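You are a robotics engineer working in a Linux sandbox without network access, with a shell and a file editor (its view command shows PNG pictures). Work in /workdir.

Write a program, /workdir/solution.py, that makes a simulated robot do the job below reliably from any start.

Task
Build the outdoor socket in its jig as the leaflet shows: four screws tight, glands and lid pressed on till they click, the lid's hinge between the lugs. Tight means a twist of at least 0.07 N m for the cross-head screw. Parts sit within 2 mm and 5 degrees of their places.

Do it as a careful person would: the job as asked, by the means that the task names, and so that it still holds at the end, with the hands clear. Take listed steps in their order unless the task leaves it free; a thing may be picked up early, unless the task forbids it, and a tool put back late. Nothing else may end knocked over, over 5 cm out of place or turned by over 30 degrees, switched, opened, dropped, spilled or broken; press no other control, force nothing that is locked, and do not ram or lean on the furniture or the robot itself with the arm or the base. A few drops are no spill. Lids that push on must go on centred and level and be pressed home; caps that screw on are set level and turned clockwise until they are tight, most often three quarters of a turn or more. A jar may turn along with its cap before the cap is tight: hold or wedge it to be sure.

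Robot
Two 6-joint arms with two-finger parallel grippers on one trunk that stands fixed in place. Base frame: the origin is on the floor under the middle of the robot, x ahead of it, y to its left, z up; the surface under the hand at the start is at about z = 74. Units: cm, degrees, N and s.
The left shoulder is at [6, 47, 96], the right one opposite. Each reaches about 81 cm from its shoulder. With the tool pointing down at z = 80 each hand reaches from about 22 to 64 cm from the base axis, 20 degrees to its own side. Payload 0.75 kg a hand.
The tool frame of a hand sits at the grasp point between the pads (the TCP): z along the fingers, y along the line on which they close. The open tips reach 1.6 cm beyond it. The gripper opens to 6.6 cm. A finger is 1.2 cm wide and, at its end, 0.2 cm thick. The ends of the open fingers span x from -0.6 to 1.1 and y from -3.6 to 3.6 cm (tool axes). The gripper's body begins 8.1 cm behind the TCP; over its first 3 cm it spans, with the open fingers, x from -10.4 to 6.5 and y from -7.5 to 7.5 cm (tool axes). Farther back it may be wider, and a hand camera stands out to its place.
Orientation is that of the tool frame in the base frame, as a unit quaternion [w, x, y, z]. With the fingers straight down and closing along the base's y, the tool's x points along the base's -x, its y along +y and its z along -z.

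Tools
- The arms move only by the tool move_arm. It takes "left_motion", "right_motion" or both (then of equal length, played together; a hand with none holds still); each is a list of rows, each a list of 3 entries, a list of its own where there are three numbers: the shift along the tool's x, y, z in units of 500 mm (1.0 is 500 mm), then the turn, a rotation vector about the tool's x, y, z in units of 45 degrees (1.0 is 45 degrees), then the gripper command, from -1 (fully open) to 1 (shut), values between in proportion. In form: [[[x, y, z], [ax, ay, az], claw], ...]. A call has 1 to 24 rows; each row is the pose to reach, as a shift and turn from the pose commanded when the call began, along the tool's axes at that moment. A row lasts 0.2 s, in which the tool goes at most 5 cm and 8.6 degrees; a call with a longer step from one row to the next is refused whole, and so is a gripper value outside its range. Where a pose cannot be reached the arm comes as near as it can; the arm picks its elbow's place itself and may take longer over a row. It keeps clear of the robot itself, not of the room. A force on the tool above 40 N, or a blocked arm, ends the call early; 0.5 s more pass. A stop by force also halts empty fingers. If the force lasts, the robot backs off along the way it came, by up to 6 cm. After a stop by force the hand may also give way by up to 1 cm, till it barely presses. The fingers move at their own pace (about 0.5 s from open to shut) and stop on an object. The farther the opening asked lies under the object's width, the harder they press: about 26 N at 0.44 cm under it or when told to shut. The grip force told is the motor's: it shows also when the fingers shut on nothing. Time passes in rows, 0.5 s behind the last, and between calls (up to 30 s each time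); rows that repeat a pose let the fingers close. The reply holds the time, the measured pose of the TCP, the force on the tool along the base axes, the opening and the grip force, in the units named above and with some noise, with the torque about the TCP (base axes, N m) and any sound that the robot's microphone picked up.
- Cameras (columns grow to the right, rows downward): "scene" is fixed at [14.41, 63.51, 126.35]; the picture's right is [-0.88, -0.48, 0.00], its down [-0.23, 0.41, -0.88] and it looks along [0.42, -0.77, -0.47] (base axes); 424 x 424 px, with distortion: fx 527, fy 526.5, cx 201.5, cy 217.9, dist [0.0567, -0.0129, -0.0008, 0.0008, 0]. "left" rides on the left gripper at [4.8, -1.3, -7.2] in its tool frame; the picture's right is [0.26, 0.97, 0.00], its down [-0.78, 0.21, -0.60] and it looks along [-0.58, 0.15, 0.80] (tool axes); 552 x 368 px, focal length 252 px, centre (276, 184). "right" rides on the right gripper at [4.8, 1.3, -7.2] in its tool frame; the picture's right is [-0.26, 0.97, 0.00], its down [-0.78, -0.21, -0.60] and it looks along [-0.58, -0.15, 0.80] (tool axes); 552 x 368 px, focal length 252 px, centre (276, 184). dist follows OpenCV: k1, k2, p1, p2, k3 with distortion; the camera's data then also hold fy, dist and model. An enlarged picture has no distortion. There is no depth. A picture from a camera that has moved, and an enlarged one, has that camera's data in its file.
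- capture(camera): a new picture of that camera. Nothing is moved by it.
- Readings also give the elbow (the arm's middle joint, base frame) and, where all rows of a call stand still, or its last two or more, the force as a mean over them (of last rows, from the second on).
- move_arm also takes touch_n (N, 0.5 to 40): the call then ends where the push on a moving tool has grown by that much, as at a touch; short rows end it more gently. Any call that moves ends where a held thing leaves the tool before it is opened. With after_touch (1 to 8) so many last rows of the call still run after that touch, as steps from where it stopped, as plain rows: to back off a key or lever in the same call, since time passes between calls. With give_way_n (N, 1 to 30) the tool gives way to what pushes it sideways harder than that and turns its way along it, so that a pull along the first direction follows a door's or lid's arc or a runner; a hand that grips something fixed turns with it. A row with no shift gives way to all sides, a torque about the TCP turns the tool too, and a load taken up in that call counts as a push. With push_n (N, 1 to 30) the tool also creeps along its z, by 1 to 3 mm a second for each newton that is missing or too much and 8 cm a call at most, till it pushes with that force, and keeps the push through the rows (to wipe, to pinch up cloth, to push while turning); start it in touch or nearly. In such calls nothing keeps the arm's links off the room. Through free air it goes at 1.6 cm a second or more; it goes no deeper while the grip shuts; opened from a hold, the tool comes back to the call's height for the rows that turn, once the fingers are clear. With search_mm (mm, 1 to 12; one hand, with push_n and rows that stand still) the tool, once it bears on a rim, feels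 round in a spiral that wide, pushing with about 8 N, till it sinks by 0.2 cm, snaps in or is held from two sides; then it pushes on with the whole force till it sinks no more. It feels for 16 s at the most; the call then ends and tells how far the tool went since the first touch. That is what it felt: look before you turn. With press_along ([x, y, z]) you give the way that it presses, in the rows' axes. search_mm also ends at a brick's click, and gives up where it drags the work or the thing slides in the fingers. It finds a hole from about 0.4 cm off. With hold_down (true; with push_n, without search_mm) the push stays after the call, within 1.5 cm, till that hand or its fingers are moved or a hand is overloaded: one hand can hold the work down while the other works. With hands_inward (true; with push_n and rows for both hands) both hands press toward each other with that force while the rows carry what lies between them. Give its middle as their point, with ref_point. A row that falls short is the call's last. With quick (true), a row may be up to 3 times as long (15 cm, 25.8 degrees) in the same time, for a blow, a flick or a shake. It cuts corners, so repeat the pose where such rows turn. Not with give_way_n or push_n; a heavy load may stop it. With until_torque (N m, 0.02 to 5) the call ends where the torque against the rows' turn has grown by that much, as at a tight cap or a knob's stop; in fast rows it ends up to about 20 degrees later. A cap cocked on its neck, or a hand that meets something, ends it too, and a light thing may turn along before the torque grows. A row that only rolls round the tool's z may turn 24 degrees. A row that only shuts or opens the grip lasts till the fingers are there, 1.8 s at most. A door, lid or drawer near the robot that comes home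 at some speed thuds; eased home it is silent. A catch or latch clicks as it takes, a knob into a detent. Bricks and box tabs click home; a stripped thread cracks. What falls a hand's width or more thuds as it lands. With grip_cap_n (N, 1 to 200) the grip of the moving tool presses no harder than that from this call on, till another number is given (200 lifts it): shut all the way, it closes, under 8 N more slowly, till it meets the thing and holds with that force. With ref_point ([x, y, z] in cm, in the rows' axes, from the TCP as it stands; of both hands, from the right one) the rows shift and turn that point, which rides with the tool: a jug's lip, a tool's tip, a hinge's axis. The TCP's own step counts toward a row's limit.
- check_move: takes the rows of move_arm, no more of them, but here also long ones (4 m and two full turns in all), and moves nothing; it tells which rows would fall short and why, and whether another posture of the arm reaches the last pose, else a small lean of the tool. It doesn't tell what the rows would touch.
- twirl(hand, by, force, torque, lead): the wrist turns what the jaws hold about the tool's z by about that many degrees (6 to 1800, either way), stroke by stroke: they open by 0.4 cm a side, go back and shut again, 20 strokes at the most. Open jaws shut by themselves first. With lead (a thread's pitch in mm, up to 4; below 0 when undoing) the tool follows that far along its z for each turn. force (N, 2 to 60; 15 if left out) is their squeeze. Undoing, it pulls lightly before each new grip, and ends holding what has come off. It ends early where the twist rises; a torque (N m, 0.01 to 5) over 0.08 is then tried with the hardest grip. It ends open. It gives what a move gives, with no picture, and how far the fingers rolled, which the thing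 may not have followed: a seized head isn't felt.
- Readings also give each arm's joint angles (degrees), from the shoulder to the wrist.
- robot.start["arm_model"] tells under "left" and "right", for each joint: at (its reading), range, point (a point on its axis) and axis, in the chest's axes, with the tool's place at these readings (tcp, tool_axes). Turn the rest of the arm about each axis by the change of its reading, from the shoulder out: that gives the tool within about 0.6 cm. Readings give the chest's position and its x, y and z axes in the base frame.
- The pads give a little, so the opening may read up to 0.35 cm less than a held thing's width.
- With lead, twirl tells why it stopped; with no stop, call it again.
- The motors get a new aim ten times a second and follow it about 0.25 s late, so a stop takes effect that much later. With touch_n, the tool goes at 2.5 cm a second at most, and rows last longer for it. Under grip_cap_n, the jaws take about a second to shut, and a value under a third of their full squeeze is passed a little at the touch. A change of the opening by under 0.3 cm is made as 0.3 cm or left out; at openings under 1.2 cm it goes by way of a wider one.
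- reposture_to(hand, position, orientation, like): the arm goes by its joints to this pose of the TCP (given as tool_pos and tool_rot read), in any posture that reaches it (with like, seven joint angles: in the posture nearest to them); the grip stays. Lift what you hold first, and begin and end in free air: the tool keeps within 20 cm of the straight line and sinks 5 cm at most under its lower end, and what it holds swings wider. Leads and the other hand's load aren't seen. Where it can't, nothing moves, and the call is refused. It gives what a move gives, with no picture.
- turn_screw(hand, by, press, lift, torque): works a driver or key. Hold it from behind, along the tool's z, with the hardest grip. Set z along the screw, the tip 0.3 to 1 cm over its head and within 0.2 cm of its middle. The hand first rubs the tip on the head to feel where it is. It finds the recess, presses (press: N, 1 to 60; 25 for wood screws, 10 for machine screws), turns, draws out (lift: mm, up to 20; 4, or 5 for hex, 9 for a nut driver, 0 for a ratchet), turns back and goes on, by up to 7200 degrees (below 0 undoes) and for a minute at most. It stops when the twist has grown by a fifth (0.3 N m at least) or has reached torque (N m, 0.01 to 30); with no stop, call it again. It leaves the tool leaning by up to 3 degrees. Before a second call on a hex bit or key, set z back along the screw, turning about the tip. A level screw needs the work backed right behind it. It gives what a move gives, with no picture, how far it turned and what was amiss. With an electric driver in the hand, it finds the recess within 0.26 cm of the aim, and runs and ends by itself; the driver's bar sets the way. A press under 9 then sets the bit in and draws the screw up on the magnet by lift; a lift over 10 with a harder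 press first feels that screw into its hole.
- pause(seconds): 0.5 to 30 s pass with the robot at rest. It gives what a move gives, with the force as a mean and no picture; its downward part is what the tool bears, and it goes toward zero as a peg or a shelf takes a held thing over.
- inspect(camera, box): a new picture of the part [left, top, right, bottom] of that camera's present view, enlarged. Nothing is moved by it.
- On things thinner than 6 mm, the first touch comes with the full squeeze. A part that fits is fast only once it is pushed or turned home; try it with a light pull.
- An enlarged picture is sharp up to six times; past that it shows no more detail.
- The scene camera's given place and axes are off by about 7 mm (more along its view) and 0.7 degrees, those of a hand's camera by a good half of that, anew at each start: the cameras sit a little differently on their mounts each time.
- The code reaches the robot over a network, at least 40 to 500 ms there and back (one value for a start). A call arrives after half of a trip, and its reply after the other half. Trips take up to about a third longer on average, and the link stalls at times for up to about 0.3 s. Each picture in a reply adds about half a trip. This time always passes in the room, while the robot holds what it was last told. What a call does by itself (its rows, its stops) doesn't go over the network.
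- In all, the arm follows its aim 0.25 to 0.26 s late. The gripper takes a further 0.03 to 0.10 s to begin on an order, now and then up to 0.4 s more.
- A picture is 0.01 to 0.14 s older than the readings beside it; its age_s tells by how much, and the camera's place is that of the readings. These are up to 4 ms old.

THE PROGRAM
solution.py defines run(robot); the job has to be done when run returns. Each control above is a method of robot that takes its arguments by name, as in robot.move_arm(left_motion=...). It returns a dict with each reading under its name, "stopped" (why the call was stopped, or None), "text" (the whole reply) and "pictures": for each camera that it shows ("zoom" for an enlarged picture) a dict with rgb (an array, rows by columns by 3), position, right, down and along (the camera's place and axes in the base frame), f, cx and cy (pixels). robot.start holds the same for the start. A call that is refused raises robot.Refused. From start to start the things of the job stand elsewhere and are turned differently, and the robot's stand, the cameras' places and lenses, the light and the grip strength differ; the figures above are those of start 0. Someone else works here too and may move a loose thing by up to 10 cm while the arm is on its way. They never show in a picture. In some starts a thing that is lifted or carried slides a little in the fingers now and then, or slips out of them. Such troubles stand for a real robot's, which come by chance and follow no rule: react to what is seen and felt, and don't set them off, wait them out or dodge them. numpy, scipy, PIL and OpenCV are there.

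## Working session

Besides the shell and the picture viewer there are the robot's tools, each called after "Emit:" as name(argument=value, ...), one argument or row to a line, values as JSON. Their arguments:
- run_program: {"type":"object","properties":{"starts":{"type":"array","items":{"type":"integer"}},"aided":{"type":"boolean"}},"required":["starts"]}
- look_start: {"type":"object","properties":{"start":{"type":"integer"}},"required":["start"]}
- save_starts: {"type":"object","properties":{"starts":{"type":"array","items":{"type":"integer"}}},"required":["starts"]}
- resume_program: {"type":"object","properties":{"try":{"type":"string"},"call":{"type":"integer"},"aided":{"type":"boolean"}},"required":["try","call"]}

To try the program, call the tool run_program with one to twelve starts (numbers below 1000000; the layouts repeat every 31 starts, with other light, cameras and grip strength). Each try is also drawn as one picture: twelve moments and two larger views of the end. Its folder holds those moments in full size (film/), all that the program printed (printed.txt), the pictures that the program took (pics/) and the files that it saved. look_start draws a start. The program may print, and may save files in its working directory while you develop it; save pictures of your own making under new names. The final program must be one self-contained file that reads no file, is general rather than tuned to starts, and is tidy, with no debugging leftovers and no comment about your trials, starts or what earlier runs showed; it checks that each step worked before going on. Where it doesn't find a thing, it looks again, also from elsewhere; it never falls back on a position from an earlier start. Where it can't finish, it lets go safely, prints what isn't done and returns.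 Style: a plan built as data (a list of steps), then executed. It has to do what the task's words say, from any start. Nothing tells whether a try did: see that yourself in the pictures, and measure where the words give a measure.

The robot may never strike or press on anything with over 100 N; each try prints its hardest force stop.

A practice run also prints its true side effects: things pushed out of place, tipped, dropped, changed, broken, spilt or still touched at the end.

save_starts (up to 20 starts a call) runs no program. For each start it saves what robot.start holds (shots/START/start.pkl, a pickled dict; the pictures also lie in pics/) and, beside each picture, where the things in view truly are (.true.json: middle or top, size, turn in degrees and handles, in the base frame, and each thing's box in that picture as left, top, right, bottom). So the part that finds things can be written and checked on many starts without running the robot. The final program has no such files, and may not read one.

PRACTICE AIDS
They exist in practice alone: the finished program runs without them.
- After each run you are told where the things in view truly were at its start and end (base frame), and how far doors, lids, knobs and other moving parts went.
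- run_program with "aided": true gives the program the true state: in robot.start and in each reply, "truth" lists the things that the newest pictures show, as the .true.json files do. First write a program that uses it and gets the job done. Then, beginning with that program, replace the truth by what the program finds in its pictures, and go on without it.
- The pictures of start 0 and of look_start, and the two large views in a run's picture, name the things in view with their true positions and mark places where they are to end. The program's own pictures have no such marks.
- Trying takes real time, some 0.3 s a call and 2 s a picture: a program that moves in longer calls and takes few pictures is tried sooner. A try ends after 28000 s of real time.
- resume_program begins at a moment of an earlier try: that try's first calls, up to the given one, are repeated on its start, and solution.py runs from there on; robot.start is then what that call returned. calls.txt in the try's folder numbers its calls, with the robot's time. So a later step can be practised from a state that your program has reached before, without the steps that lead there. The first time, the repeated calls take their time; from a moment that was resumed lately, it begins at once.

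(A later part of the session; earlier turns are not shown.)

```bash
cd /workdir && wc -l src/*.py && cat src/10_geom.py src/20_shape.py src/30_vision.py
```

```text
   100 src/10_geom.py
   144 src/20_shape.py
   223 src/30_vision.py
   126 src/40_parts.py
   294 src/50_arm.py
   334 src/60_cell.py
   291 src/70_eyes.py
   195 src/80_hands.py
   122 src/83_driver.py
   340 src/85_job.py
    20 src/88_plan.py
    21 src/90_run.py
  2210 total
"""Builds the outdoor socket in its jig.

Lengths are in cm and angles in degrees.  Poses are 4x4 matrices.  Every part has a
frame that is parallel to the jig's once the part is in place: x toward the lugs,
y along the glands, z up.
"""
import contextlib
import copy
import functools
import itertools
import math

import cv2
import numpy as np
from scipy.spatial import ConvexHull, cKDTree
from scipy.spatial.transform import Rotation

inv = np.linalg.inv
norm = np.linalg.norm
X, Y, Z = np.eye(3)
TABLE = 74.0
BACK = 70.5          # the hands keep before this line, behind which the leaflet stands
TRUNK = (18.5, 83.5)  # how far the robot's own body comes forward, and up
CORNERS = [(-1, -1), (-1, 1), (1, 1), (1, -1)]


# ---------------------------------------------------------------- geometry

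def rot(vector):
    """Rotation matrix of a rotation vector."""
    return cv2.Rodrigues(np.radians(np.asarray(vector, float)))[0]


def rotvec(R):
    return np.degrees(Rotation.from_matrix(R[:3, :3]).as_rotvec())


def pose(p=(0, 0, 0), R=None):
    T = np.eye(4)
    T[:3, 3] = p
    if R is not None:
        T[:3, :3] = R[:3, :3]
    return T


def turned(vector):
    return pose(R=rot(vector))


def flat(x, y, z, yaw=0.0):
    return pose((x, y, z), rot(Z * yaw))


def apply(T, points):
    return np.asarray(points, float) @ T[:3, :3].T + T[:3, 3]


def unit(v):
    return v / np.maximum(norm(v, axis=-1, keepdims=True), 1e-12)


def wrap(angle, period=360.0):
    return (angle + period / 2) % period - period / 2


def yaw_of(T):
    return np.degrees(np.arctan2(T[1, 0] - T[0, 1], T[0, 0] + T[1, 1]))


def angle_between(a, b):
    return np.degrees(np.arctan2(norm(np.cross(a, b)), a @ b))


def swing(a, b):
    """The smallest rotation that takes direction a to direction b."""
    return rot(unit(np.cross(a, b)) * angle_between(a, b))


def levelled(T, up=Z):
    """The pose T tipped about its origin till its own direction `up` is the vertical."""
    return pose(T[:3, 3], swing(T[:3, :3] @ up, Z) @ T[:3, :3])


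def twist(d):
    """Pose of a six-vector: shift, then rotation vector."""
    return pose(d[:3], rot(d[3:]))


def untwist(T):
    return np.r_[T[:3, 3], rotvec(T)]


def between(A, B, t):
    return A @ twist(untwist(inv(A) @ B) * t)


def pointing(yaw, lean):
    """Tool axes with the fingers down, leaning by `lean` toward the heading `yaw`."""
    return rot(Z * yaw) @ rot(-Y * lean) @ np.diag([-1.0, 1.0, -1.0])


# ---------------------------------------------------------------- shapes

# Where two materials meet, the one that comes first here tells the edge's look:
# weights of log red, green and blue that give a higher sum on its side.
LOOKS = {
    'blue': (-0.7, 0.0, 0.7), 'red': (0.7, -0.7, 0.0), 'yellow': (0.3, 0.3, -0.6), 'brass': (0.7, 0.0, -0.7),
    'hole': (0.0, -0.3, -0.7), 'black': (-0.6, -0.4, 0.0), 'white': (-0.5, 0.0, 1.2),
    'bright': (0.0, 0.3, 0.7), 'slate': (-0.9, -0.2, 0.2), 'steel': (-0.7, 0.0, 1.1),
    'brown': (1.0, -3.0, 1.8), 'wood': (0.0, 0.0, 0.0), 'plain': (0.0, 0.0, 0.0),
}
MATERIAL = {name: i for i, name in enumerate(LOOKS)}
LOOK = np.array(list(LOOKS.values()), np.float32)


def ring(radius, n=32, at=(0, 0), phase=0.0):
    a = np.radians(phase + np.arange(n) * 360 / n)
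    return np.c_[np.cos(a), np.sin(a)] * radius + at


def rounded(hx, hy, r=0.0, at=(0, 0), n=5):
    """Outline of a rectangle with round corners, anticlockwise."""
    out = []
    for k, (sx, sy) in enumerate([(1, 1), (-1, 1), (-1, -1), (1, -1)]):
        a = np.radians(90 * k + np.linspace(0, 90, n if r else 1))
        out.append(np.c_[sx * (hx - r) + r * np.cos(a), sy * (hy - r) + r * np.sin(a)])
    return np.vstack(out) + at


def at_height(outline, z):
    return np.c_[outline, np.full(len(outline), z)]


def prism(outline, z0, z1):
    return np.vstack([at_height(outline, z0), at_height(outline, z1)])


def lathe(profile, n=32, at=(0, 0)):
    return np.vstack([at_height(ring(r, n, at), z) for r, z in profile])


def bevelled(hx, hy, z0, z1, r, at=(0, 0)):
    """A block with all of its edges rounded."""
    out = []
    for a in np.radians([0, 30, 60, 85]):
        cut, rise = r * (1 - np.cos(a)), r * (1 - np.sin(a))
        out.append(prism(rounded(hx - cut, hy - cut, r - cut, at, 4), z0 + rise, z1 - rise))
    return np.vstack(out)


class Solid:
    """A convex piece of a shape.  `show`: 0 only hides, 1 gives its outline, 2 creases too."""

    def __init__(self, points, material, show=2):
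        hull = ConvexHull(points)
        self.points = hull.points[hull.vertices]
        self.material, self.show = MATERIAL[material], show
        eq = hull.equations
        self.planes = eq[np.unique(eq.round(5), axis=0, return_index=True)[1]]
        face, k = np.nonzero(hull.neighbors > np.arange(len(eq))[:, None])
        other = hull.neighbors[face, k]
        bend = np.sum(eq[face, :3] * eq[other, :3], 1)
        keep = bend < 0.99999
        face, k, other = face[keep], k[keep], other[keep]
        self.a = hull.points[hull.simplices[face, (k + 1) % 3]]
        self.b = hull.points[hull.simplices[face, (k + 2) % 3]]
        self.faces = eq[face], eq[other]
        self.sharp = bend[keep] < 0.6

    def moved(self, T):
        return Solid(apply(T, self.points), list(LOOKS)[self.material], self.show)

    def edges(self, eye):
        """Ends of the edges that may show, a direction across each, and its being a crease."""
        one, two = (f[:, :3] @ eye + f[:, 3] > 0 for f in self.faces)
        crease = one & two & self.sharp & (self.show > 1)
        keep = ((one != two) | crease) & (self.show > 0)
        out = np.where(crease[:, None], self.faces[0][:, :3] - self.faces[1][:, :3],
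                       self.faces[0][:, :3] + self.faces[1][:, :3])
        return self.a[keep], self.b[keep], out[keep], crease[keep]


class Mark:
    """A closed outline on a face.  With a depth it is a hole that one sees through."""

    def __init__(self, outline, z, material, frame=None, depth=0.0, inside=True):
        frame = np.eye(4) if frame is None else frame
        self.a = apply(frame, at_height(outline, z))
        self.b = np.roll(self.a, -1, 0)
        self.up = frame[:3, 2]
        self.out = unit(np.cross(self.b - self.a, self.up))
        self.material, self.depth, self.inside = MATERIAL[material], depth, inside

    def moved(self, T):
        mark, R = copy.copy(self), T[:3, :3].T
        mark.a, mark.b, mark.up, mark.out = apply(T, self.a), apply(T, self.b), self.up @ R, self.out @ R
        return mark

    def edges(self, eye):
        """Ends of the edges, the direction away from the material, and how far each is sunk."""
        sight = unit(eye - self.a)
        rise = sight @ self.up
        far_wall = (np.sum(sight * self.out, 1) < 0) * self.depth
        keep = rise > 0.3
        if self.depth:
            centre = self.a.mean(0)
            shift = (sight / np.maximum(rise, 0.1)[:, None] - self.up) * self.depth
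            moved = self.a + np.where(far_wall[:, None] > 0, shift, -shift)
            keep &= norm(moved - centre, axis=1) < norm(self.a - centre, axis=1)
        out = self.out if self.inside else -self.out
        return self.a[keep], self.b[keep], out[keep], far_wall[keep]


class Shape:
    """Convex solids and marks in one frame."""

    def __init__(self, solids, marks=()):
        self.solids, self.marks = list(solids), list(marks)
        self.points = np.vstack([s.points for s in self.solids])
        self.low, self.high = self.points.min(0), self.points.max(0)
        self.centre = (self.low + self.high) / 2
        self.planes = np.vstack([s.planes for s in self.solids]).astype(np.float32)
        self.first = np.cumsum([0] + [len(s.planes) for s in self.solids])[:-1]
        self.materials = np.array([s.material for s in self.solids])
        for s in self.solids:
            for one, two in (s.faces, s.faces[::-1]):
                s.sharp &= self.distance((s.a + s.b) / 2 + 0.03 * one[:, :3] - 0.02 * two[:, :3]) > 0

    def cast(self, eye, rays):
        """For each ray eye + t * ray: the first t at which it hits, and the material there."""
        height = self.planes[:, :3] @ eye.astype(np.float32) + self.planes[:, 3]
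        rate = self.planes[:, :3] @ rays.T.astype(np.float32)
        rate[rate == 0] = 1e-9
        t = -height[:, None] / rate
        enter = np.maximum.reduceat(np.where(rate < 0, t, -np.inf), self.first)
        leave = np.minimum.reduceat(np.where(rate > 0, t, np.inf), self.first)
        enter[(enter >= leave) | (enter < 0)] = np.inf
        return enter.min(0), self.materials[enter.argmin(0)]

    def distance(self, points):
        """How far outside the points are (a lower bound near corners; below 0 inside)."""
        height = self.planes[:, :3] @ points.T.astype(np.float32) + self.planes[:, 3:]
        return np.maximum.reduceat(height, self.first).min(0)


# ---------------------------------------------------------------- vision

class Picture:
    """One picture, with the camera's pose as the robot reads it."""

    def __init__(self, data):
        self.rgb = data['rgb']
        self.f, self.centre = float(data['f']), np.array([data['cx'], data['cy']], float) - 0.5
        axes = np.c_[data['right'], data['down'], data['along']]
        self.T = pose(data['position'], Rotation.from_matrix(axes).as_matrix())
        self.size = np.array(self.rgb.shape[1::-1])
        self.smooth = cv2.GaussianBlur(self.rgb.astype(np.float32), (0, 0), 0.8)

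    def pixels(self, points):
        """Pixels of points that are given in the camera's frame."""
        return points[..., :2] / np.maximum(points[..., 2:], 0.1) * self.f + self.centre

    def rays(self, pixels):
        d = (np.asarray(pixels, float) - self.centre) / self.f
        return np.concatenate([d, np.ones_like(d[..., :1])], -1)

    def holds(self, pixels, margin=3):
        return np.all((pixels >= margin) & (pixels < self.size - 1 - margin), -1)

    def off_bench(self, pixels):
        """Which pixels show the room behind the bench, or its wood at so flat an angle that it glares."""
        d = unit(self.rays(pixels)) @ self.T[:3, :3].T
        far = self.T[0, 3] + d[:, 0] * (self.T[2, 3] - TABLE) / np.maximum(-d[:, 2], 0.01)
        return (d[:, 2] > -0.25) | (far > BACK)

    def colours(self, pixels):
        pixels = pixels.astype(np.float32)
        return cv2.remap(self.smooth, pixels[..., 0], pixels[..., 1], cv2.INTER_LINEAR,
                         borderMode=cv2.BORDER_REPLICATE)


def cast(scene, rays):
    """Depth, material and number of the shape that each ray of the camera meets."""
    depth = np.full(len(rays), np.inf)
    material = np.full(len(rays), MATERIAL['wood'])
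    owner = np.full(len(rays), -1)
    for i, (shape, T) in enumerate(scene):
        back = inv(T)
        d, m = shape.cast(back[:3, 3], rays @ back[:3, :3].T)
        near = d < depth
        depth[near], material[near], owner[near] = d[near], m[near], i
    return depth, material, owner


def along_edges(pic, T, a, b, spacing):
    """Evenly spaced points on the segments a-b, and the segment that each lies on."""
    length = norm(pic.pixels(apply(T, a)) - pic.pixels(apply(T, b)), axis=1)
    length = np.minimum(length, 1500) * (np.minimum(apply(T, a)[:, 2], apply(T, b)[:, 2]) > 1)
    ends = np.cumsum(length)
    s = np.arange(spacing / 2, ends[-1] if len(ends) else 0, spacing)
    i = np.searchsorted(ends, s)
    return b[i] + (a[i] - b[i]) * ((ends[i] - s) / length[i])[:, None], i


class Outline:
    """The edges that a shape at pose T (camera frame) shows among other shapes."""

    def __init__(self, pic, shape, T, others=(), spacing=4.0):
        eye = inv(T)[:3, 3]
        rows = [np.zeros((0, 14))]
        for piece in shape.solids + shape.marks:
            a, b, out, extra = piece.edges(eye)
            if len(a):
                sunk = extra[:, None] * piece.up if isinstance(piece, Mark) else np.zeros_like(a)
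                kind = np.full(len(a), 2) if isinstance(piece, Mark) else extra
                rows.append(np.c_[a, b, out, sunk, kind, np.full(len(a), piece.material)])
        rows = np.vstack(rows)
        top, i = along_edges(pic, T, rows[:, 0:3], rows[:, 3:6], spacing)
        seen = pic.holds(pic.pixels(apply(T, top)))
        top, rows = top[seen], rows[i[seen]]
        self.P, self.D = top - rows[:, 9:12], unit(rows[:, 3:6] - rows[:, 0:3])
        kind, material = rows[:, 12].astype(int), rows[:, 13].astype(int)
        u, n = self.project(pic, T)
        outward = pic.pixels(apply(T, self.P + 0.01 * rows[:, 6:9])) - u
        self.D[np.sum(outward * n, 1) < 0] *= -1
        n = self.project(pic, T)[1]
        C = apply(T, top)
        u, z, count = pic.pixels(C), C[:, 2], len(C)
        scene = [(shape, T)] + list(others)
        depth, met, owner = cast(scene, pic.rays(np.vstack([u - 1.2 * n, u + 1.2 * n])))
        d_in, d_out, m_in, m_out = depth[:count], depth[count:], met[:count], met[count:]
        slack = 0.03 + 5 * z / pic.f
        grazed = (owner[:count] == 0) & (kind == 0) & (m_in == material)
        free = np.minimum(d_in + 3 * grazed, d_out) > z - slack
        own = (d_in < z + 6 * slack) & (owner[:count] == 0)
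        m_in = np.where(kind == 2, material, m_in)
        differs = (m_in != m_out) | (kind == 2)
        mine = (m_in <= m_out) | (kind == 2)
        known = differs & ~(np.isinf(d_out) & pic.off_bench(u) & (kind != 2))
        self.look = np.where(mine[:, None], LOOK[m_in], -LOOK[m_out]) * known[:, None]
        keep = free & ((kind == 2) | own & (differs | (kind == 1) | (d_out > z + 0.25 + slack)))
        dark = (MATERIAL['black'], MATERIAL['slate'])
        keep &= ~(np.isin(m_in, dark) & np.isin(m_out, dark) & (kind != 2))
        keep &= ~((kind == 1) & (m_in != material))
        if others:
            wide = cast(others, pic.rays(np.vstack([u - 5 * n, u + 5 * n])))[0].reshape(2, -1)
            keep &= wide.min(0) > z - 0.6
        self.P, self.D, self.look = self.P[keep], self.D[keep], self.look[keep]
        self.signed = self.look.any(1)

    def project(self, pic, T):
        """Pixels of the points, and the edges' outward normals there."""
        u = pic.pixels(apply(T, self.P))
        t = unit(pic.pixels(apply(T, self.P + 0.01 * self.D)) - u)
        return u, np.c_[t[:, 1], -t[:, 0]]

    def slopes(self, pic, T, pivot):
        """How far each point moves along its normal per cm and per degree about the pivot."""
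        u, n = self.project(pic, T)
        C = apply(T, self.P)
        g = np.c_[n, -np.sum(n * C[:, :2], 1) / C[:, 2]] * (pic.f / C[:, 2:])
        g = g @ T[:3, :3]
        return np.c_[g, np.radians(np.cross(self.P - pivot, g))]

    def search(self, pic, T, reach):
        """Edges of the picture across each point: their offsets and how well they suit."""
        u, n = self.project(pic, T)
        s = np.arange(-reach - 3, reach + 4)
        t = np.c_[-n[:, 1], n[:, 0]]
        line = u[:, None] + s[:, None] * n[:, None]
        c = sum(pic.colours(line + k * t[:, None]) for k in (-1.5, 0, 1.5)) / 3
        step = np.log(c[:, :-4] + 10) - np.log(c[:, 4:] + 10)
        slope = c[:, 1:-3] - c[:, 3:-1]
        plain = np.where(self.signed[:, None], 0.25, 0.6) * norm(step, axis=2) / 1.7
        suits = np.einsum('nsk,nk->ns', step, self.look)
        suits = np.where(self.signed[:, None], np.maximum(suits, plain * 0.6), plain)
        g = norm(slope, axis=2)
        left, mid, right = g[:, :-2], g[:, 1:-1], g[:, 2:]
        peak = (mid >= left) & (mid > right)
        offset = s[3:-3] + np.where(peak, 0.5 * (left - right) / np.minimum(left - 2 * mid + right, -1e-6), 0)
        suits = suits[:, 1:-1] ** 2
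        return u, n, offset, peak * suits / (suits + 0.15 ** 2) * pic.holds(line[:, 3:-3], 1)


class Fit:
    """A pose in the camera's frame, with the share of the outline that the picture bears out."""

    def __init__(self, T, score=0.0, count=0, info=None, evidence=-np.inf):
        self.T, self.score, self.count, self.shown, self.evidence = T, score, count, 1.0, evidence
        self.info = np.zeros((6, 6)) if info is None else info


def spread(across, along, tilt, yaw, up=Z):
    """Prior weights for a pose that is known to so many cm and degrees across and along its own direction `up`."""
    axis = np.outer(up, up)
    return (np.kron(np.diag([across ** -2.0, tilt ** -2.0]), np.eye(3) - axis) +
            np.kron(np.diag([along ** -2.0, yaw ** -2.0]), axis))


def refine(pic, shape, T, others=(), prior=None, mean=None, widths=(5, 2.5, 1.2, 0.8), spacing=4.0):
    """Moves a pose till the shape's outline lies on the picture's edges."""
    prior = spread(1, 1, 5, 8) if prior is None else prior
    mean = T if mean is None else mean
    fit = Fit(T)
    blur = np.hypot(0.4, 0.008 * pic.f / max(apply(T, shape.centre)[2], 3))
    for width in widths:
        outline = Outline(pic, shape, T, others, spacing)
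        if len(outline.P) < 8:
            return Fit(T)
        trust = 60 / (60 + len(outline.P) * spacing / 4) / (blur + 0.3 * width) ** 2
        for _ in range(2):
            _, _, offset, weight = outline.search(pic, T, int(2.5 * width + 2))
            J = outline.slopes(pic, T, np.zeros(3))
            away, d = untwist(inv(mean) @ T), np.zeros(6)
            for _ in range(6):
                near = weight * np.exp(-0.5 * ((offset - (J @ d)[:, None]) / width) ** 2)
                total = near.sum(1)
                w = trust * total / (total + 0.25)
                aim = np.sum(near * offset, 1) / np.maximum(total, 1e-9)
                info = (J.T * w) @ J
                d = np.linalg.solve(info + prior, (J.T * w) @ aim - prior @ away)
            T = T @ twist(d)
        share, borne = np.where(outline.signed, 1.0, 0.3), np.minimum(near.max(1) * 1.3, 1)
        fit = Fit(T, float(borne @ share / share.sum()), len(J), info, np.sum(borne - 0.35))
    return fit


def sweep(pic, shape, guesses, reach, others=(), grain=2.0, keep=1):
    """Slides each guessed pose across the picture, shrunk by `grain`, by up to `reach` pixels.

    Gives the best ones, each as it looks there and as it was turned in the guess.
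    """
    small = cv2.resize(pic.smooth, None, fx=1 / grain, fy=1 / grain, interpolation=cv2.INTER_AREA)
    small = cv2.GaussianBlur(np.log(small + 10), (0, 0), 0.8)
    gx, gy = (cv2.Sobel(small, cv2.CV_32F, *d) / 3 for d in ((1, 0), (0, 1)))
    k = int(np.ceil(reach / grain))
    maps, found = {}, []

    def response(look, sector):
        if (look, sector) not in maps:
            a = sector * np.pi / 8
            g = -(gx * np.cos(a) + gy * np.sin(a)), gx * np.sin(a) - gy * np.cos(a)
            across, along = (v @ np.float32(look) if any(look) else norm(v, axis=2) * 0.35 for v in g)
            v = np.maximum(across - 0.8 * np.abs(along), 0) ** 2
            maps[look, sector] = np.pad(v / (v + 0.12 ** 2), k + 1)
        return maps[look, sector]

    for T in guesses:
        outline = Outline(pic, shape, T, others, 3.0 * grain)
        if len(outline.P) < 8:
            continue
        u, n = outline.project(pic, T)
        u = np.clip((u + 0.5) / grain, 0, np.array(small.shape[1::-1]) - 1).astype(int) + 1
        sectors = np.round(np.arctan2(n[:, 1], n[:, 0]) * 8 / np.pi).astype(int) % 16
        share = np.where(outline.signed, 1.0, 0.3)
        total = np.zeros((2 * k + 1, 2 * k + 1), np.float32)
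        for (i, j), look, sector, w in zip(u, outline.look.tolist(), sectors, share):
            total += w * response(tuple(look), sector)[j:j + 2 * k + 1, i:i + 2 * k + 1]
        centre = apply(T, shape.centre)
        for _ in range(math.ceil(keep / len(guesses))):
            j, i = np.unravel_index(total.argmax(), total.shape)
            ray = pic.rays(pic.pixels(centre) + np.array([i - k, j - k]) * grain)
            slid = pose(R=swing(centre, ray)) @ T
            found.append((total[j, i] / (share.sum() + 5), slid, pose(slid[:3, 3], T)))
            total[max(j - 5, 0):j + 6, max(i - 5, 0):i + 6] = 0
    return [f[1:] for f in sorted(found, key=lambda f: -f[0])[:keep]]
```

```bash
cd /workdir && cat src/40_parts.py src/50_arm.py
```

```text
# ---------------------------------------------------------------- the things

HOLE = 2.29          # the screw holes lie this far off both axes
BOX_HEIGHT = 5.0
POCKET = 0.76        # height of the rim of the pocket in the box
FLANGE = 5.6         # height of the insert's flange over the plate
GLAND_HEIGHT = 1.92  # of the gland holes' middle in the box
BORE_DEPTH = 6.4     # how deep the driver's bit stands in the tool block
PLATE = 75.4         # height of the jig's plate
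GLAND_PLACES = [(2.05, y, 0) for y in (-3.5, 3.72)]                  # on the stand
SCREW_PLACES = [(-2.19, y, 0.9) for y in (5.5, 1.9, -1.7, -5.3)]


def make_jig():
    inner, outer, leg, top = 3.075, 3.83, 1.905, 5.61
    solids = [Solid(bevelled(6.16, 6.16, TABLE - PLATE - 0.1, 0, 0.15), 'slate', 1)]
    section = [(inner, 0), (outer, 0), (outer, top), (inner + 0.24, top), (inner, top - 0.52)]
    for sx, sy in CORNERS:
        bolt = lathe([(0.465, 0), (0.38, 0.09), (0.14, 0.15)], 16, (sx * 5.14, sy * 5.14))
        wall = np.array([(a, b, z) for a, z in section for b in (leg, a)])
        solids += [Solid(bolt, 'bright', 1), Solid(wall * (sx, sy, 1), 'steel'),
                   Solid(wall[:, [1, 0, 2]] * (sx, sy, 1), 'steel')]
    return Shape(solids)


def make_box():
    inner, outline = 2.705, rounded(3, 3, 0.55)
    solids, marks, mouth = [Solid(prism(outline, 0, 0.3), 'white', 1)], [], []
    wall = np.vstack([outline[outline[:, 0] >= np.abs(outline[:, 1]) - 1e-6], [(inner, inner), (inner, -inner)]])
    arc = ring(0.44, 16, (HOLE, HOLE))[12:7:-1]
    boss = np.vstack([[(inner, HOLE - 0.44)], arc, [(HOLE - 0.44, inner)]])
    for k in range(4):
        F = turned(Z * 90 * k)
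        solids.append(Solid(apply(F, prism(wall, 0, BOX_HEIGHT)), 'white', 1))
        solids.append(Solid(apply(F, prism(np.vstack([boss, [(inner, inner)]]), 0, BOX_HEIGHT)), 'white', 0))
        marks.append(Mark(ring(0.2, 16, (HOLE, HOLE)), BOX_HEIGHT, 'hole', F))
        mouth.append(boss @ F[:2, :2].T)
    solids.append(Solid(prism(rounded(2.0, 1.11), 0, POCKET), 'white', 0))
    marks += [Mark(np.vstack(mouth), BOX_HEIGHT, 'hole')] + [Mark(rounded(*r), POCKET, 'plain') for r in ((2.0, 1.11), (1.74, 0.82))]
    for side in (-1, 1):
        F = pose(Z * GLAND_HEIGHT, rot(X * 90 * side))
        marks += [Mark(ring(0.97, 24), 3, 'plain', F), Mark(ring(0.97, 24), -inner, 'plain', F)]
    return Shape(solids, marks)


def make_strip():
    marks = [Mark(ring(0.244, 16, (1.1 * i, 0.4 * j)), 1.43, 'brass') for i in (-1, 0, 1) for j in (-1, 1)]
    marks += [Mark(ring(0.22, 16, (1.1 * i, 0)), 0.81, 'brass', pose(Z * 0.6, rot(X * 90 * j)))
              for i in (-1, 0, 1) for j in (-1, 1)]
    return Shape([Solid(bevelled(1.7, 0.8, 0, 1.4, 0.12), 'white', 1)], marks)


def make_gasket():
    holes = [ring(2.6, 48)] + [ring(0.287, 16, (HOLE * sx, HOLE * sy)) for sx, sy in CORNERS]
    return Shape([Solid(prism(rounded(3, 3, 0.59), 0, 0.2), 'black', 1)],
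                 [Mark(h, 0.2, 'black', depth=0.2, inside=False) for h in holes])


def make_insert():
    """Its origin lies on the underside of the flange."""
    solids = [Solid(prism(rounded(3, 3, 0.6), 0, 0.4), 'blue'), Solid(lathe([(2.31, 0.4), (2.31, 1.11)], 48), 'blue'),
              Solid(lathe([(2.0, -2.9), (2.0, 0)], 12), 'black', 0)]
    solids += [Solid(bevelled(0.4, 0.16, 0.3, 1.5, 0.1, (2.8, 1.2 * s)), 'blue', 1) for s in (-1, 1)]
    return Shape(solids, [Mark(ring(0.24, 16, (HOLE * sx, HOLE * sy)), 0.4, 'blue', inside=False) for sx, sy in CORNERS])


def make_lid():
    return Shape([Solid(lathe([(2.65, 0), (2.65, 0.8), (2.605, 0.905), (2.5, 0.95)], 48), 'blue', 1),
                  Solid(bevelled(0.42, 0.91, 0.37, 1.15, 0.12, (2.72, 0)), 'blue', 1),
                  Solid(bevelled(0.6, 0.87, 0.3, 0.74, 0.05, (-2.58, 0)), 'blue', 1),
                  Solid(apply(pose((2.81, 0, 0.75), rot(X * 90)), prism(ring(0.11, 12), -1.43, 1.43)), 'steel', 1)])


def make_gland():
    """Its origin lies on its shoulder; the thread points down."""
    flange = np.vstack([ring(1.185, 6, phase=a) for a in (-9, 9)])
    return Shape([Solid(lathe([(1.15, 0.37), (1.15, 0.87), (0.99, 1.145), (0.745, 1.345), (0.41, 1.39)]), 'white', 1),
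                  Solid(prism(flange, 0, 0.37), 'white', 1), Solid(lathe([(0.96, -0.88), (0.96, 0)], 24), 'white', 1)],
                 [Mark(ring(0.36, 20), 1.39, 'plain'), Mark(ring(0.295, 20), 1.33, 'plain', depth=2.2)])


def make_screw():
    """Its origin lies on top of its head, whose side is a mirror and gives no outline."""
    return Shape([Solid(lathe([(0.46, -0.37), (0.46, -0.12), (0.366, 0)], 24), 'plain', 0),
                  Solid(lathe([(0.2, -1.98), (0.253, -1.93), (0.253, -0.37)], 24), 'bright', 1)],
                 [Mark(ring(0.366), 0, 'bright'), Mark(ring(0.285), 0, 'bright', inside=False)])


def make_driver():
    """Its origin is the tip of its bit."""
    solids = [Solid(bevelled(2.1, 2.06, 11.41, 22, 0.57), 'blue', 1),
              Solid(lathe([(0.7, 8.6), (1.49, 9.68), (1.49, 11.4)], 24), 'black', 1),
              Solid(bevelled(1.57, 0.394, 10.11, 11.0, 0.1, (-1.57, 0)), 'red', 1),
              Solid(lathe([(0.08, 0), (0.29, 0.72), (0.29, 2.1)], 24), 'black', 1),
              Solid(lathe([(0.34, 2.1), (0.34, 8.6)], 24), 'black', 1)]
    return Shape(solids, [Mark(rounded(1.5, 3.09), 2.1, 'black', pose(Z * 15.9, rot(X * 90 * s))) for s in (-1, 1)])


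def make_block():
    """The tool block with the hand driver in it, about the hole for the electric one."""
    handle = lathe([(1.0, 2.9), (1.48, 8.7), (1.5, 11.3), (1.1, 12.6)], 24, (0, -8.15))
    return Shape([Solid(prism(rounded(3.5, 9.5, 0, (0, -4.2)), -7, 0), 'wood', 0), Solid(handle, 'yellow', 1)],
                 [Mark(ring(0.55, 24), 0, 'hole')])


@functools.lru_cache(maxsize=8)
def make_fingers(opening):
    """The fingers in the tool's frame.  Only their straight front part gives an outline."""
    solids = []
    for s in (-1, 1):
        def section(back):
            return [(x, s * (opening / 2 + y), 1.6 - back) for x in (-0.11 - 0.36 * back, 0.86 + 0.205 * back)
                    for y in (0.1 * back, 0.23 + 0.432 * back)]
        root = [(x, s * (opening / 2 + y), z) for x, z in ((-2.7, -4.3), (2.9, -3.7), (2.9, -4.8), (2.1, -6.8), (-2.1, -6.8))
                for y in (0.6, 2.7)]
        solids += [Solid(section(0) + section(3.6), 'black', 1), Solid(section(3.5) + root, 'black', 0)]
    return Shape(solids)


JIG, BOX, STRIP, GASKET, INSERT, LID = make_jig(), make_box(), make_strip(), make_gasket(), make_insert(), make_lid()
GLAND, SCREW, DRIVER, BLOCK = make_gland(), make_screw(), make_driver(), make_block()
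BORE = Shape([Solid(prism(ring(0.55), -0.1, 0), 'wood', 0)], BLOCK.marks)
STAND = Shape([Solid(prism(rounded(4.5, 8.5), -1.3, 0), 'brown', 1)])
REST = Shape([Solid(prism(rounded(4, 2), -1.3, -1.0), 'wood', 0)] +
             [Solid(prism(rounded(0.4, 1.9, 0, (x, 0)), -1.0, 0), 'wood', 0) for x in (-2.7, 2.7)])

# ---------------------------------------------------------------- the arms

class Trouble(Exception):
    """A step did not go as it should."""


class Slipped(Trouble):
    """What the hand held has left it."""


OPEN = 6.6
TIP = np.array([0.375, 0, 1.6])          # between the fingers' ends, in the tool's frame
TOOL_AXES = np.array([[0.0, 0, 1], [0, 1, 0], [-1, 0, 0]])
# Joints: heading, upper arm's pitch, elbow's bend, forearm's roll, wrist's pitch, wrist's roll.
JOINT_LOW = np.array([-170, -175, 5, -175, -100, -175.0])
JOINT_HIGH = np.array([170, -9.2, 140, 175, 121, 175.0])
MARGINS = np.array([1, 1, 3, 2, 1, 2])                       # how much room to its limits each needs
EASY = np.array([0, -60, 60, 0, 60, 0.0])
FRICTION = np.array([0.35, 0.72, 0.5, 0.15, 0.2, 0.25])      # half of each joint's dead band
SAG = np.array([0, 0.65, -0.25, 0, 0.35, 0])                 # where each rests, from its aim
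STIFFNESS = np.array([125.0, 440, 390, 100, 200, 60])        # N cm per degree


def about(axis, angle):
    c, s = math.cos(math.radians(angle)), math.sin(math.radians(angle))
    return np.array([[[1, 0, 0], [0, c, -s], [0, s, c]], [[c, 0, s], [0, 1, 0], [-s, 0, c]],
                     [[c, -s, 0], [s, c, 0], [0, 0, 1]]][axis])


class Arm:
    """One arm, steered by its joints so that their friction and softness can be made up for.

    The hand truly lies a little off the pose that the motors read: `shift` and `tilt` hold the
    difference, as last seen through its camera.
    """

    def __init__(self, robot, side):
        self.robot, self.side = robot, side
        self.sign = 1 if side == 'right' else -1
        model = robot.start['arm_model'][side]
        points = np.array(model['point'])
        self.shoulder = points[1] + robot.start['chest position']
        self.upper, self.fore = norm(points[3] - points[1]), norm(points[5] - points[3])
        self.hand = norm(model['tcp'] - points[5])
        self.shift, self.tilt = self.trusted = np.zeros(3), np.eye(3)
        self.held = self.grip = self.grasped = self.lifted = None
        self.heard = ''
        self.read(robot.start)
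        self.lens = Picture(robot.start['pictures'][side])
        self.camera = inv(self.reading) @ self.lens.T
        self.aim, self.claw = self.q.copy(), -1.0
        self.sag, self.way = SAG.copy(), np.zeros(6)
        self.forget()

    # ---- kinematics

    def read(self, reply):
        w, x, y, z = reply[self.side + '_tool_rot']
        self.reading = pose(reply[self.side + '_tool_pos'], Rotation.from_quat([x, y, z, w]).as_matrix())
        wrist = np.array(reply[self.side + '_joint angles'][4:]) * (self.sign, 1, self.sign)
        self.q = min(self.postures(self.reading), key=lambda q: np.abs(wrap(q[3:] - wrist)).sum())
        self.width = reply[self.side + '_grip_width']
        self.force = np.array(reply.get(self.side + '_mean force', reply[self.side + '_wrist_force']))

    def true(self, reading):
        return pose(reading[:3, 3] + self.shift, self.tilt @ reading[:3, :3])

    @property
    def T(self):
        return self.true(self.reading)

    def links(self, q):
        """The tool's pose as it would be read, and a point on each joint's axis with the axis."""
        base = about(2, q[0])
        elbow = self.shoulder + base @ about(1, q[1])[:, 0] * self.upper
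        fore = base @ about(1, q[1] + q[2])
        wrist = elbow + fore[:, 0] * self.fore
        rolled = fore @ about(0, q[3])
        hand = rolled @ about(1, q[4]) @ about(0, q[5])
        points = np.array([self.shoulder, self.shoulder, elbow, wrist, wrist, wrist])
        axes = np.array([Z, base[:, 1], base[:, 1], fore[:, 0], rolled[:, 1], hand[:, 0]])
        return pose(wrist + hand[:, 0] * self.hand, hand @ TOOL_AXES), points, axes

    def tool(self, q):
        return self.true(self.links(q)[0])

    def postures(self, reading):
        """The two sets of joint angles that give a reading, whether the joints allow them or not."""
        x, y, z = reading[:3, 3] - reading[:3, 2] * self.hand - self.shoulder
        c = (x * x + y * y + z * z - self.upper ** 2 - self.fore ** 2) / (2 * self.upper * self.fore)
        bend = math.acos(min(max(c, -1), 1))
        pitch = -math.atan2(z, math.hypot(x, y)) - math.atan2(
            self.fore * math.sin(bend), self.upper + self.fore * math.cos(bend))
        arm = [math.degrees(a) for a in (math.atan2(y, x), pitch, bend)]
        W = (about(2, arm[0]) @ about(1, arm[1] + arm[2])).T @ reading[:3, :3] @ TOOL_AXES.T
        a, b, c = np.degrees([math.atan2(W[1, 0], -W[2, 0]), math.acos(min(max(W[0, 0], -1), 1)),
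                              math.atan2(W[0, 1], W[0, 2])])
        return np.array([arm + [a, b, c], arm + [wrap(a + 180), -b, wrap(c + 180)]])

    def solve(self, T, near=EASY, spare=0.0):
        """Joint angles for a tool pose, the wrist as near to `near` as may be; None if there are none."""
        both = self.postures(pose(T[:3, 3] - self.shift, self.tilt.T @ T[:3, :3]))
        return min(both[self.leeway(both) > spare], key=lambda q: np.abs(q - near)[3:] @ (1, 1, 0.3), default=None)

    @staticmethod
    def leeway(q):
        return (np.minimum(q - JOINT_LOW, JOINT_HIGH - q) / MARGINS).min(-1)

    def line(self, T, step=1.0, q=None):
        """Joint angles along the straight way to a pose."""
        path = [self.q if q is None else q]
        start = self.tool(path[0])
        d = untwist(inv(start) @ T)
        count = int(np.ceil(max(norm(d[:3]) / step, norm(d[3:]) / (3 * step), 1e-3)))
        for k in range(1, count + 1):
            path.append(self.solve(start @ twist(d * k / count), path[-1]))
            if path[-1] is None or np.abs(path[-1] - path[-2]).max() > 40:
                raise Trouble('the %s arm cannot go straight to where it should' % self.side)
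        return path[1:]

    def give(self, q, force, point):
        """How far the joints yield to a force that the tool exerts at a point of its frame."""
        T, points, axes = self.links(q)
        return np.sum(axes * np.cross(apply(T, point) - points, force), 1) / STIFFNESS

    @staticmethod
    def apart(a, b):
        return np.abs(a - b) @ (1, 1, 0.6, 0.3, 0.3, 0.2)

    def doubt(self):
        """By how many cm and degrees the hand's pose may be off, from how it has moved since it was corrected."""
        moved = self.apart(self.q, self.sighted)
        return min(0.05 + 0.015 * moved, 1.0), min(0.3 + 0.03 * moved, 3.0)

    def forget(self):
        """Goes back to the last correction that was beyond doubt."""
        self.shift, self.tilt = self.trusted
        self.sighted = self.q + 100

    @contextlib.contextmanager
    def as_at_jig(self):
        """For planning: assumes the correction that was last found at the jig."""
        kept, (self.shift, self.tilt) = (self.shift, self.tilt), self.trusted
        yield
        self.shift, self.tilt = kept

    def off(self, T, point=TIP):
        """From where a point of the tool would be at pose T to where it is."""
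        return apply(self.T, point) - apply(T, point)

    # ---- moves

    def rows(self, aims):
        start = inv(self.links(self.aim)[0])
        steps = [untwist(start @ self.links(q)[0]) for q in aims]
        for last, d in zip(steps, steps[1:]):
            d[3:] = min(d[3:], d[3:] - 360 * unit(d[3:]), key=lambda turn: norm(turn - last[3:]))
        return {self.side + '_motion': [[(d[:3] / 50).tolist(), (d[3:] / 45).tolist(), float(self.claw)]
                                        for d in steps]}

    def allowed(self, aims):
        """Whether the robot lets the arm through these joint angles."""
        return 'short' not in self.robot.check_move(**self.rows(aims))['text']

    def send(self, aims, rest=1, **options):
        """Has the motors run through these joint angles.  Tells why they stopped early, if so."""
        path = [self.aim]
        for q in aims:
            for pieces in itertools.count(1):
                piece = [path[-1] + (q - path[-1]) * k / pieces for k in range(pieces + 1)]
                tools = [self.links(p)[0] for p in piece]
                steps = np.array([untwist(inv(a) @ b) for a, b in zip(tools, tools[1:])])
                if norm(steps[:, :3], axis=1).max() < 4.5 and norm(steps[:, 3:], axis=1).max() < 8:
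                    break
            path += piece[1:]
        path = path[1:] + path[-1:] * rest
        for part in np.array_split(path, (len(path) + 23) // 24):
            reply = self.robot.move_arm(**self.rows(part), **options)
            self.read(reply)
            self.aim = part[-1].copy()
            self.heard += reply['text']
            if reply['stopped']:
                self.aim = self.q.copy()
            if self.held and self.width < max(self.grasped - 0.6, self.grasped / 2):
                lost, self.held = self.held, None
                lost.T = self.T @ self.grip
                lost.lose(fallen=True)
                raise Slipped('the %s slipped out of the fingers' % lost.name)
            if reply['stopped']:
                return reply['stopped']
            if 'out of reach' in reply['text']:
                self.reset()
                raise Trouble('the %s arm fell short of a pose' % self.side)
        return None

    def reset(self):
        """Makes the pose that is commanded the one that is read."""
        x, y, z, w = Rotation.from_matrix(self.reading[:3, :3]).as_quat()
        self.aim = self.q.copy()
        with contextlib.suppress(self.robot.Refused):
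            self.read(self.robot.reposture_to(hand=self.side, position=self.reading[:3, 3].tolist(),
                                              orientation=[w, x, y, z]))

    def follow(self, path, learn=0.6, rest=1, **options):
        """Runs the joints along a path, each aimed ahead by its friction and its sag."""
        start, last, aims = self.q, self.q, []
        way = np.where(np.abs(path[-1] - start) > 0.05, np.sign(path[-1] - start), 0)
        for k, q in enumerate(path):
            moving = np.abs(q - last) > 0.25
            way = np.where(moving, np.sign(q - last), way)
            last = np.where(moving, q, last)
            aims += [p + way * FRICTION - self.sag for p in ([start, q] if k == 0 else [q])]
        stopped = self.send(aims, rest, **options)
        if not stopped:
            moved = np.abs(np.array(path) - start).max(0) > 0.3
            self.sag += learn * np.clip(self.q - path[-1], -1.5, 1.5) * moved
        self.way = way
        return stopped

    def go(self, T, step=1.0, **options):
        return self.follow(self.line(T, step), **options)

    def settle(self, T, way=-Z, point=TIP, within=0.08, depth=0.2, tries=6):
        """Comes to rest at T with every joint last turned as it will turn when going on along `way`.

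        Tells whether a point of the tool got to `within` of its place across that way, and to `depth` along it.
        """
        q = self.line(T)[-1]
        back = self.line(pose(-way * 0.7) @ T, q=q)[-1] - q
        back = np.where(back < 0, -1, 1) * np.maximum(np.abs(back), 0.4)
        for attempt in range(tries):
            lead = self.line(self.tool(q + back))
            stopped = self.follow(lead + [q + back * k for k in (1, 0.65, 0.35, 0.15, 0)], learn=max(0.8 / (1 + attempt / 2), 0.3), rest=2)
            if stopped:
                raise Trouble('the %s arm was stopped: %s' % (self.side, stopped))
            if self.near(T, way, point, within, depth):
                return True
        return False

    def near(self, T, way, point, within, depth):
        off = self.off(T, point)
        return norm(np.cross(off, way)) < within and abs(off @ way) < depth

    def feel(self, T, way, beyond, point=TIP, force=3.0, step=0.2):
        """Goes on along `way` to T and `beyond`, in steps, till it meets that force.  Gives how far short of T it is."""
        short, free = -self.off(T, point) @ way, self.force
        for left in np.arange(short - step, -beyond - step, -step):
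            q = self.line(pose(-way * left) @ T)[-1]
            self.way = np.where(np.abs(q - self.q) > 0.5, np.sign(q - self.q), self.way)
            stopped = self.send([q + self.way * FRICTION - self.sag], rest=2)
            short = -self.off(T, point) @ way
            print('   feel left %.2f short %.2f' % (left, short), self.off(T, point).round(2), (self.force - free).round(1))  # DEV
            if stopped or (free - self.force) @ way > force or short - left > 0.6 + force / 12:
                break
        return short

    def wriggle(self, T, way, point, strokes, depth, tries=1):
        """Bears on toward T, beyond what the tool touches, to one side after another.  Tells whether it got to `depth` of T.

        With several `tries` for a stroke, each is aimed farther by what friction has held the tool back.
        """
        lag = np.zeros(3)
        for stroke in strokes:
            for _ in range(tries):
                aim = pose(stroke + lag) @ T
                if self.solve(aim) is not None:
                    self.go(aim, learn=0, rest=2)
                off = self.off(T, point)
                print('   wriggle', np.round(stroke, 2), lag.round(2), off.round(2), self.force.round(1))  # DEV
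                if -off @ way < depth:
                    return True
                miss = np.cross(way, np.cross(stroke - off, way))
                if tries > 1 and norm(miss) > 0.08:
                    lag = np.clip(lag + np.clip(miss, -0.25, 0.25), -0.8, 0.8)
                else:
                    break
            lag = lag / 2
        return False

    def push(self, forces, point=TIP, T=None, rest=3):
        """Exerts these forces in turn at a point of the tool, which stays at T or where it is."""
        q = self.q if T is None else self.line(T)[-1]
        loads = [self.give(q, force, point) for force in forces]
        return self.send([q - self.sag + d + np.clip(2 * d, -0.7 * FRICTION, 0.7 * FRICTION) for d in loads], rest)

    def jaws(self, opening, squeeze=200):
        """Sets the opening; 0 shuts the fingers with at most that force."""
        self.claw = float(np.clip(1 - 2 * opening / OPEN, -1, 1))
        for _ in range(4):
            before = self.width
            self.send([self.aim], rest=4, grip_cap_n=squeeze)
            if abs(self.width - opening) < 0.15 or abs(self.width - before) < 0.05:
                break
```

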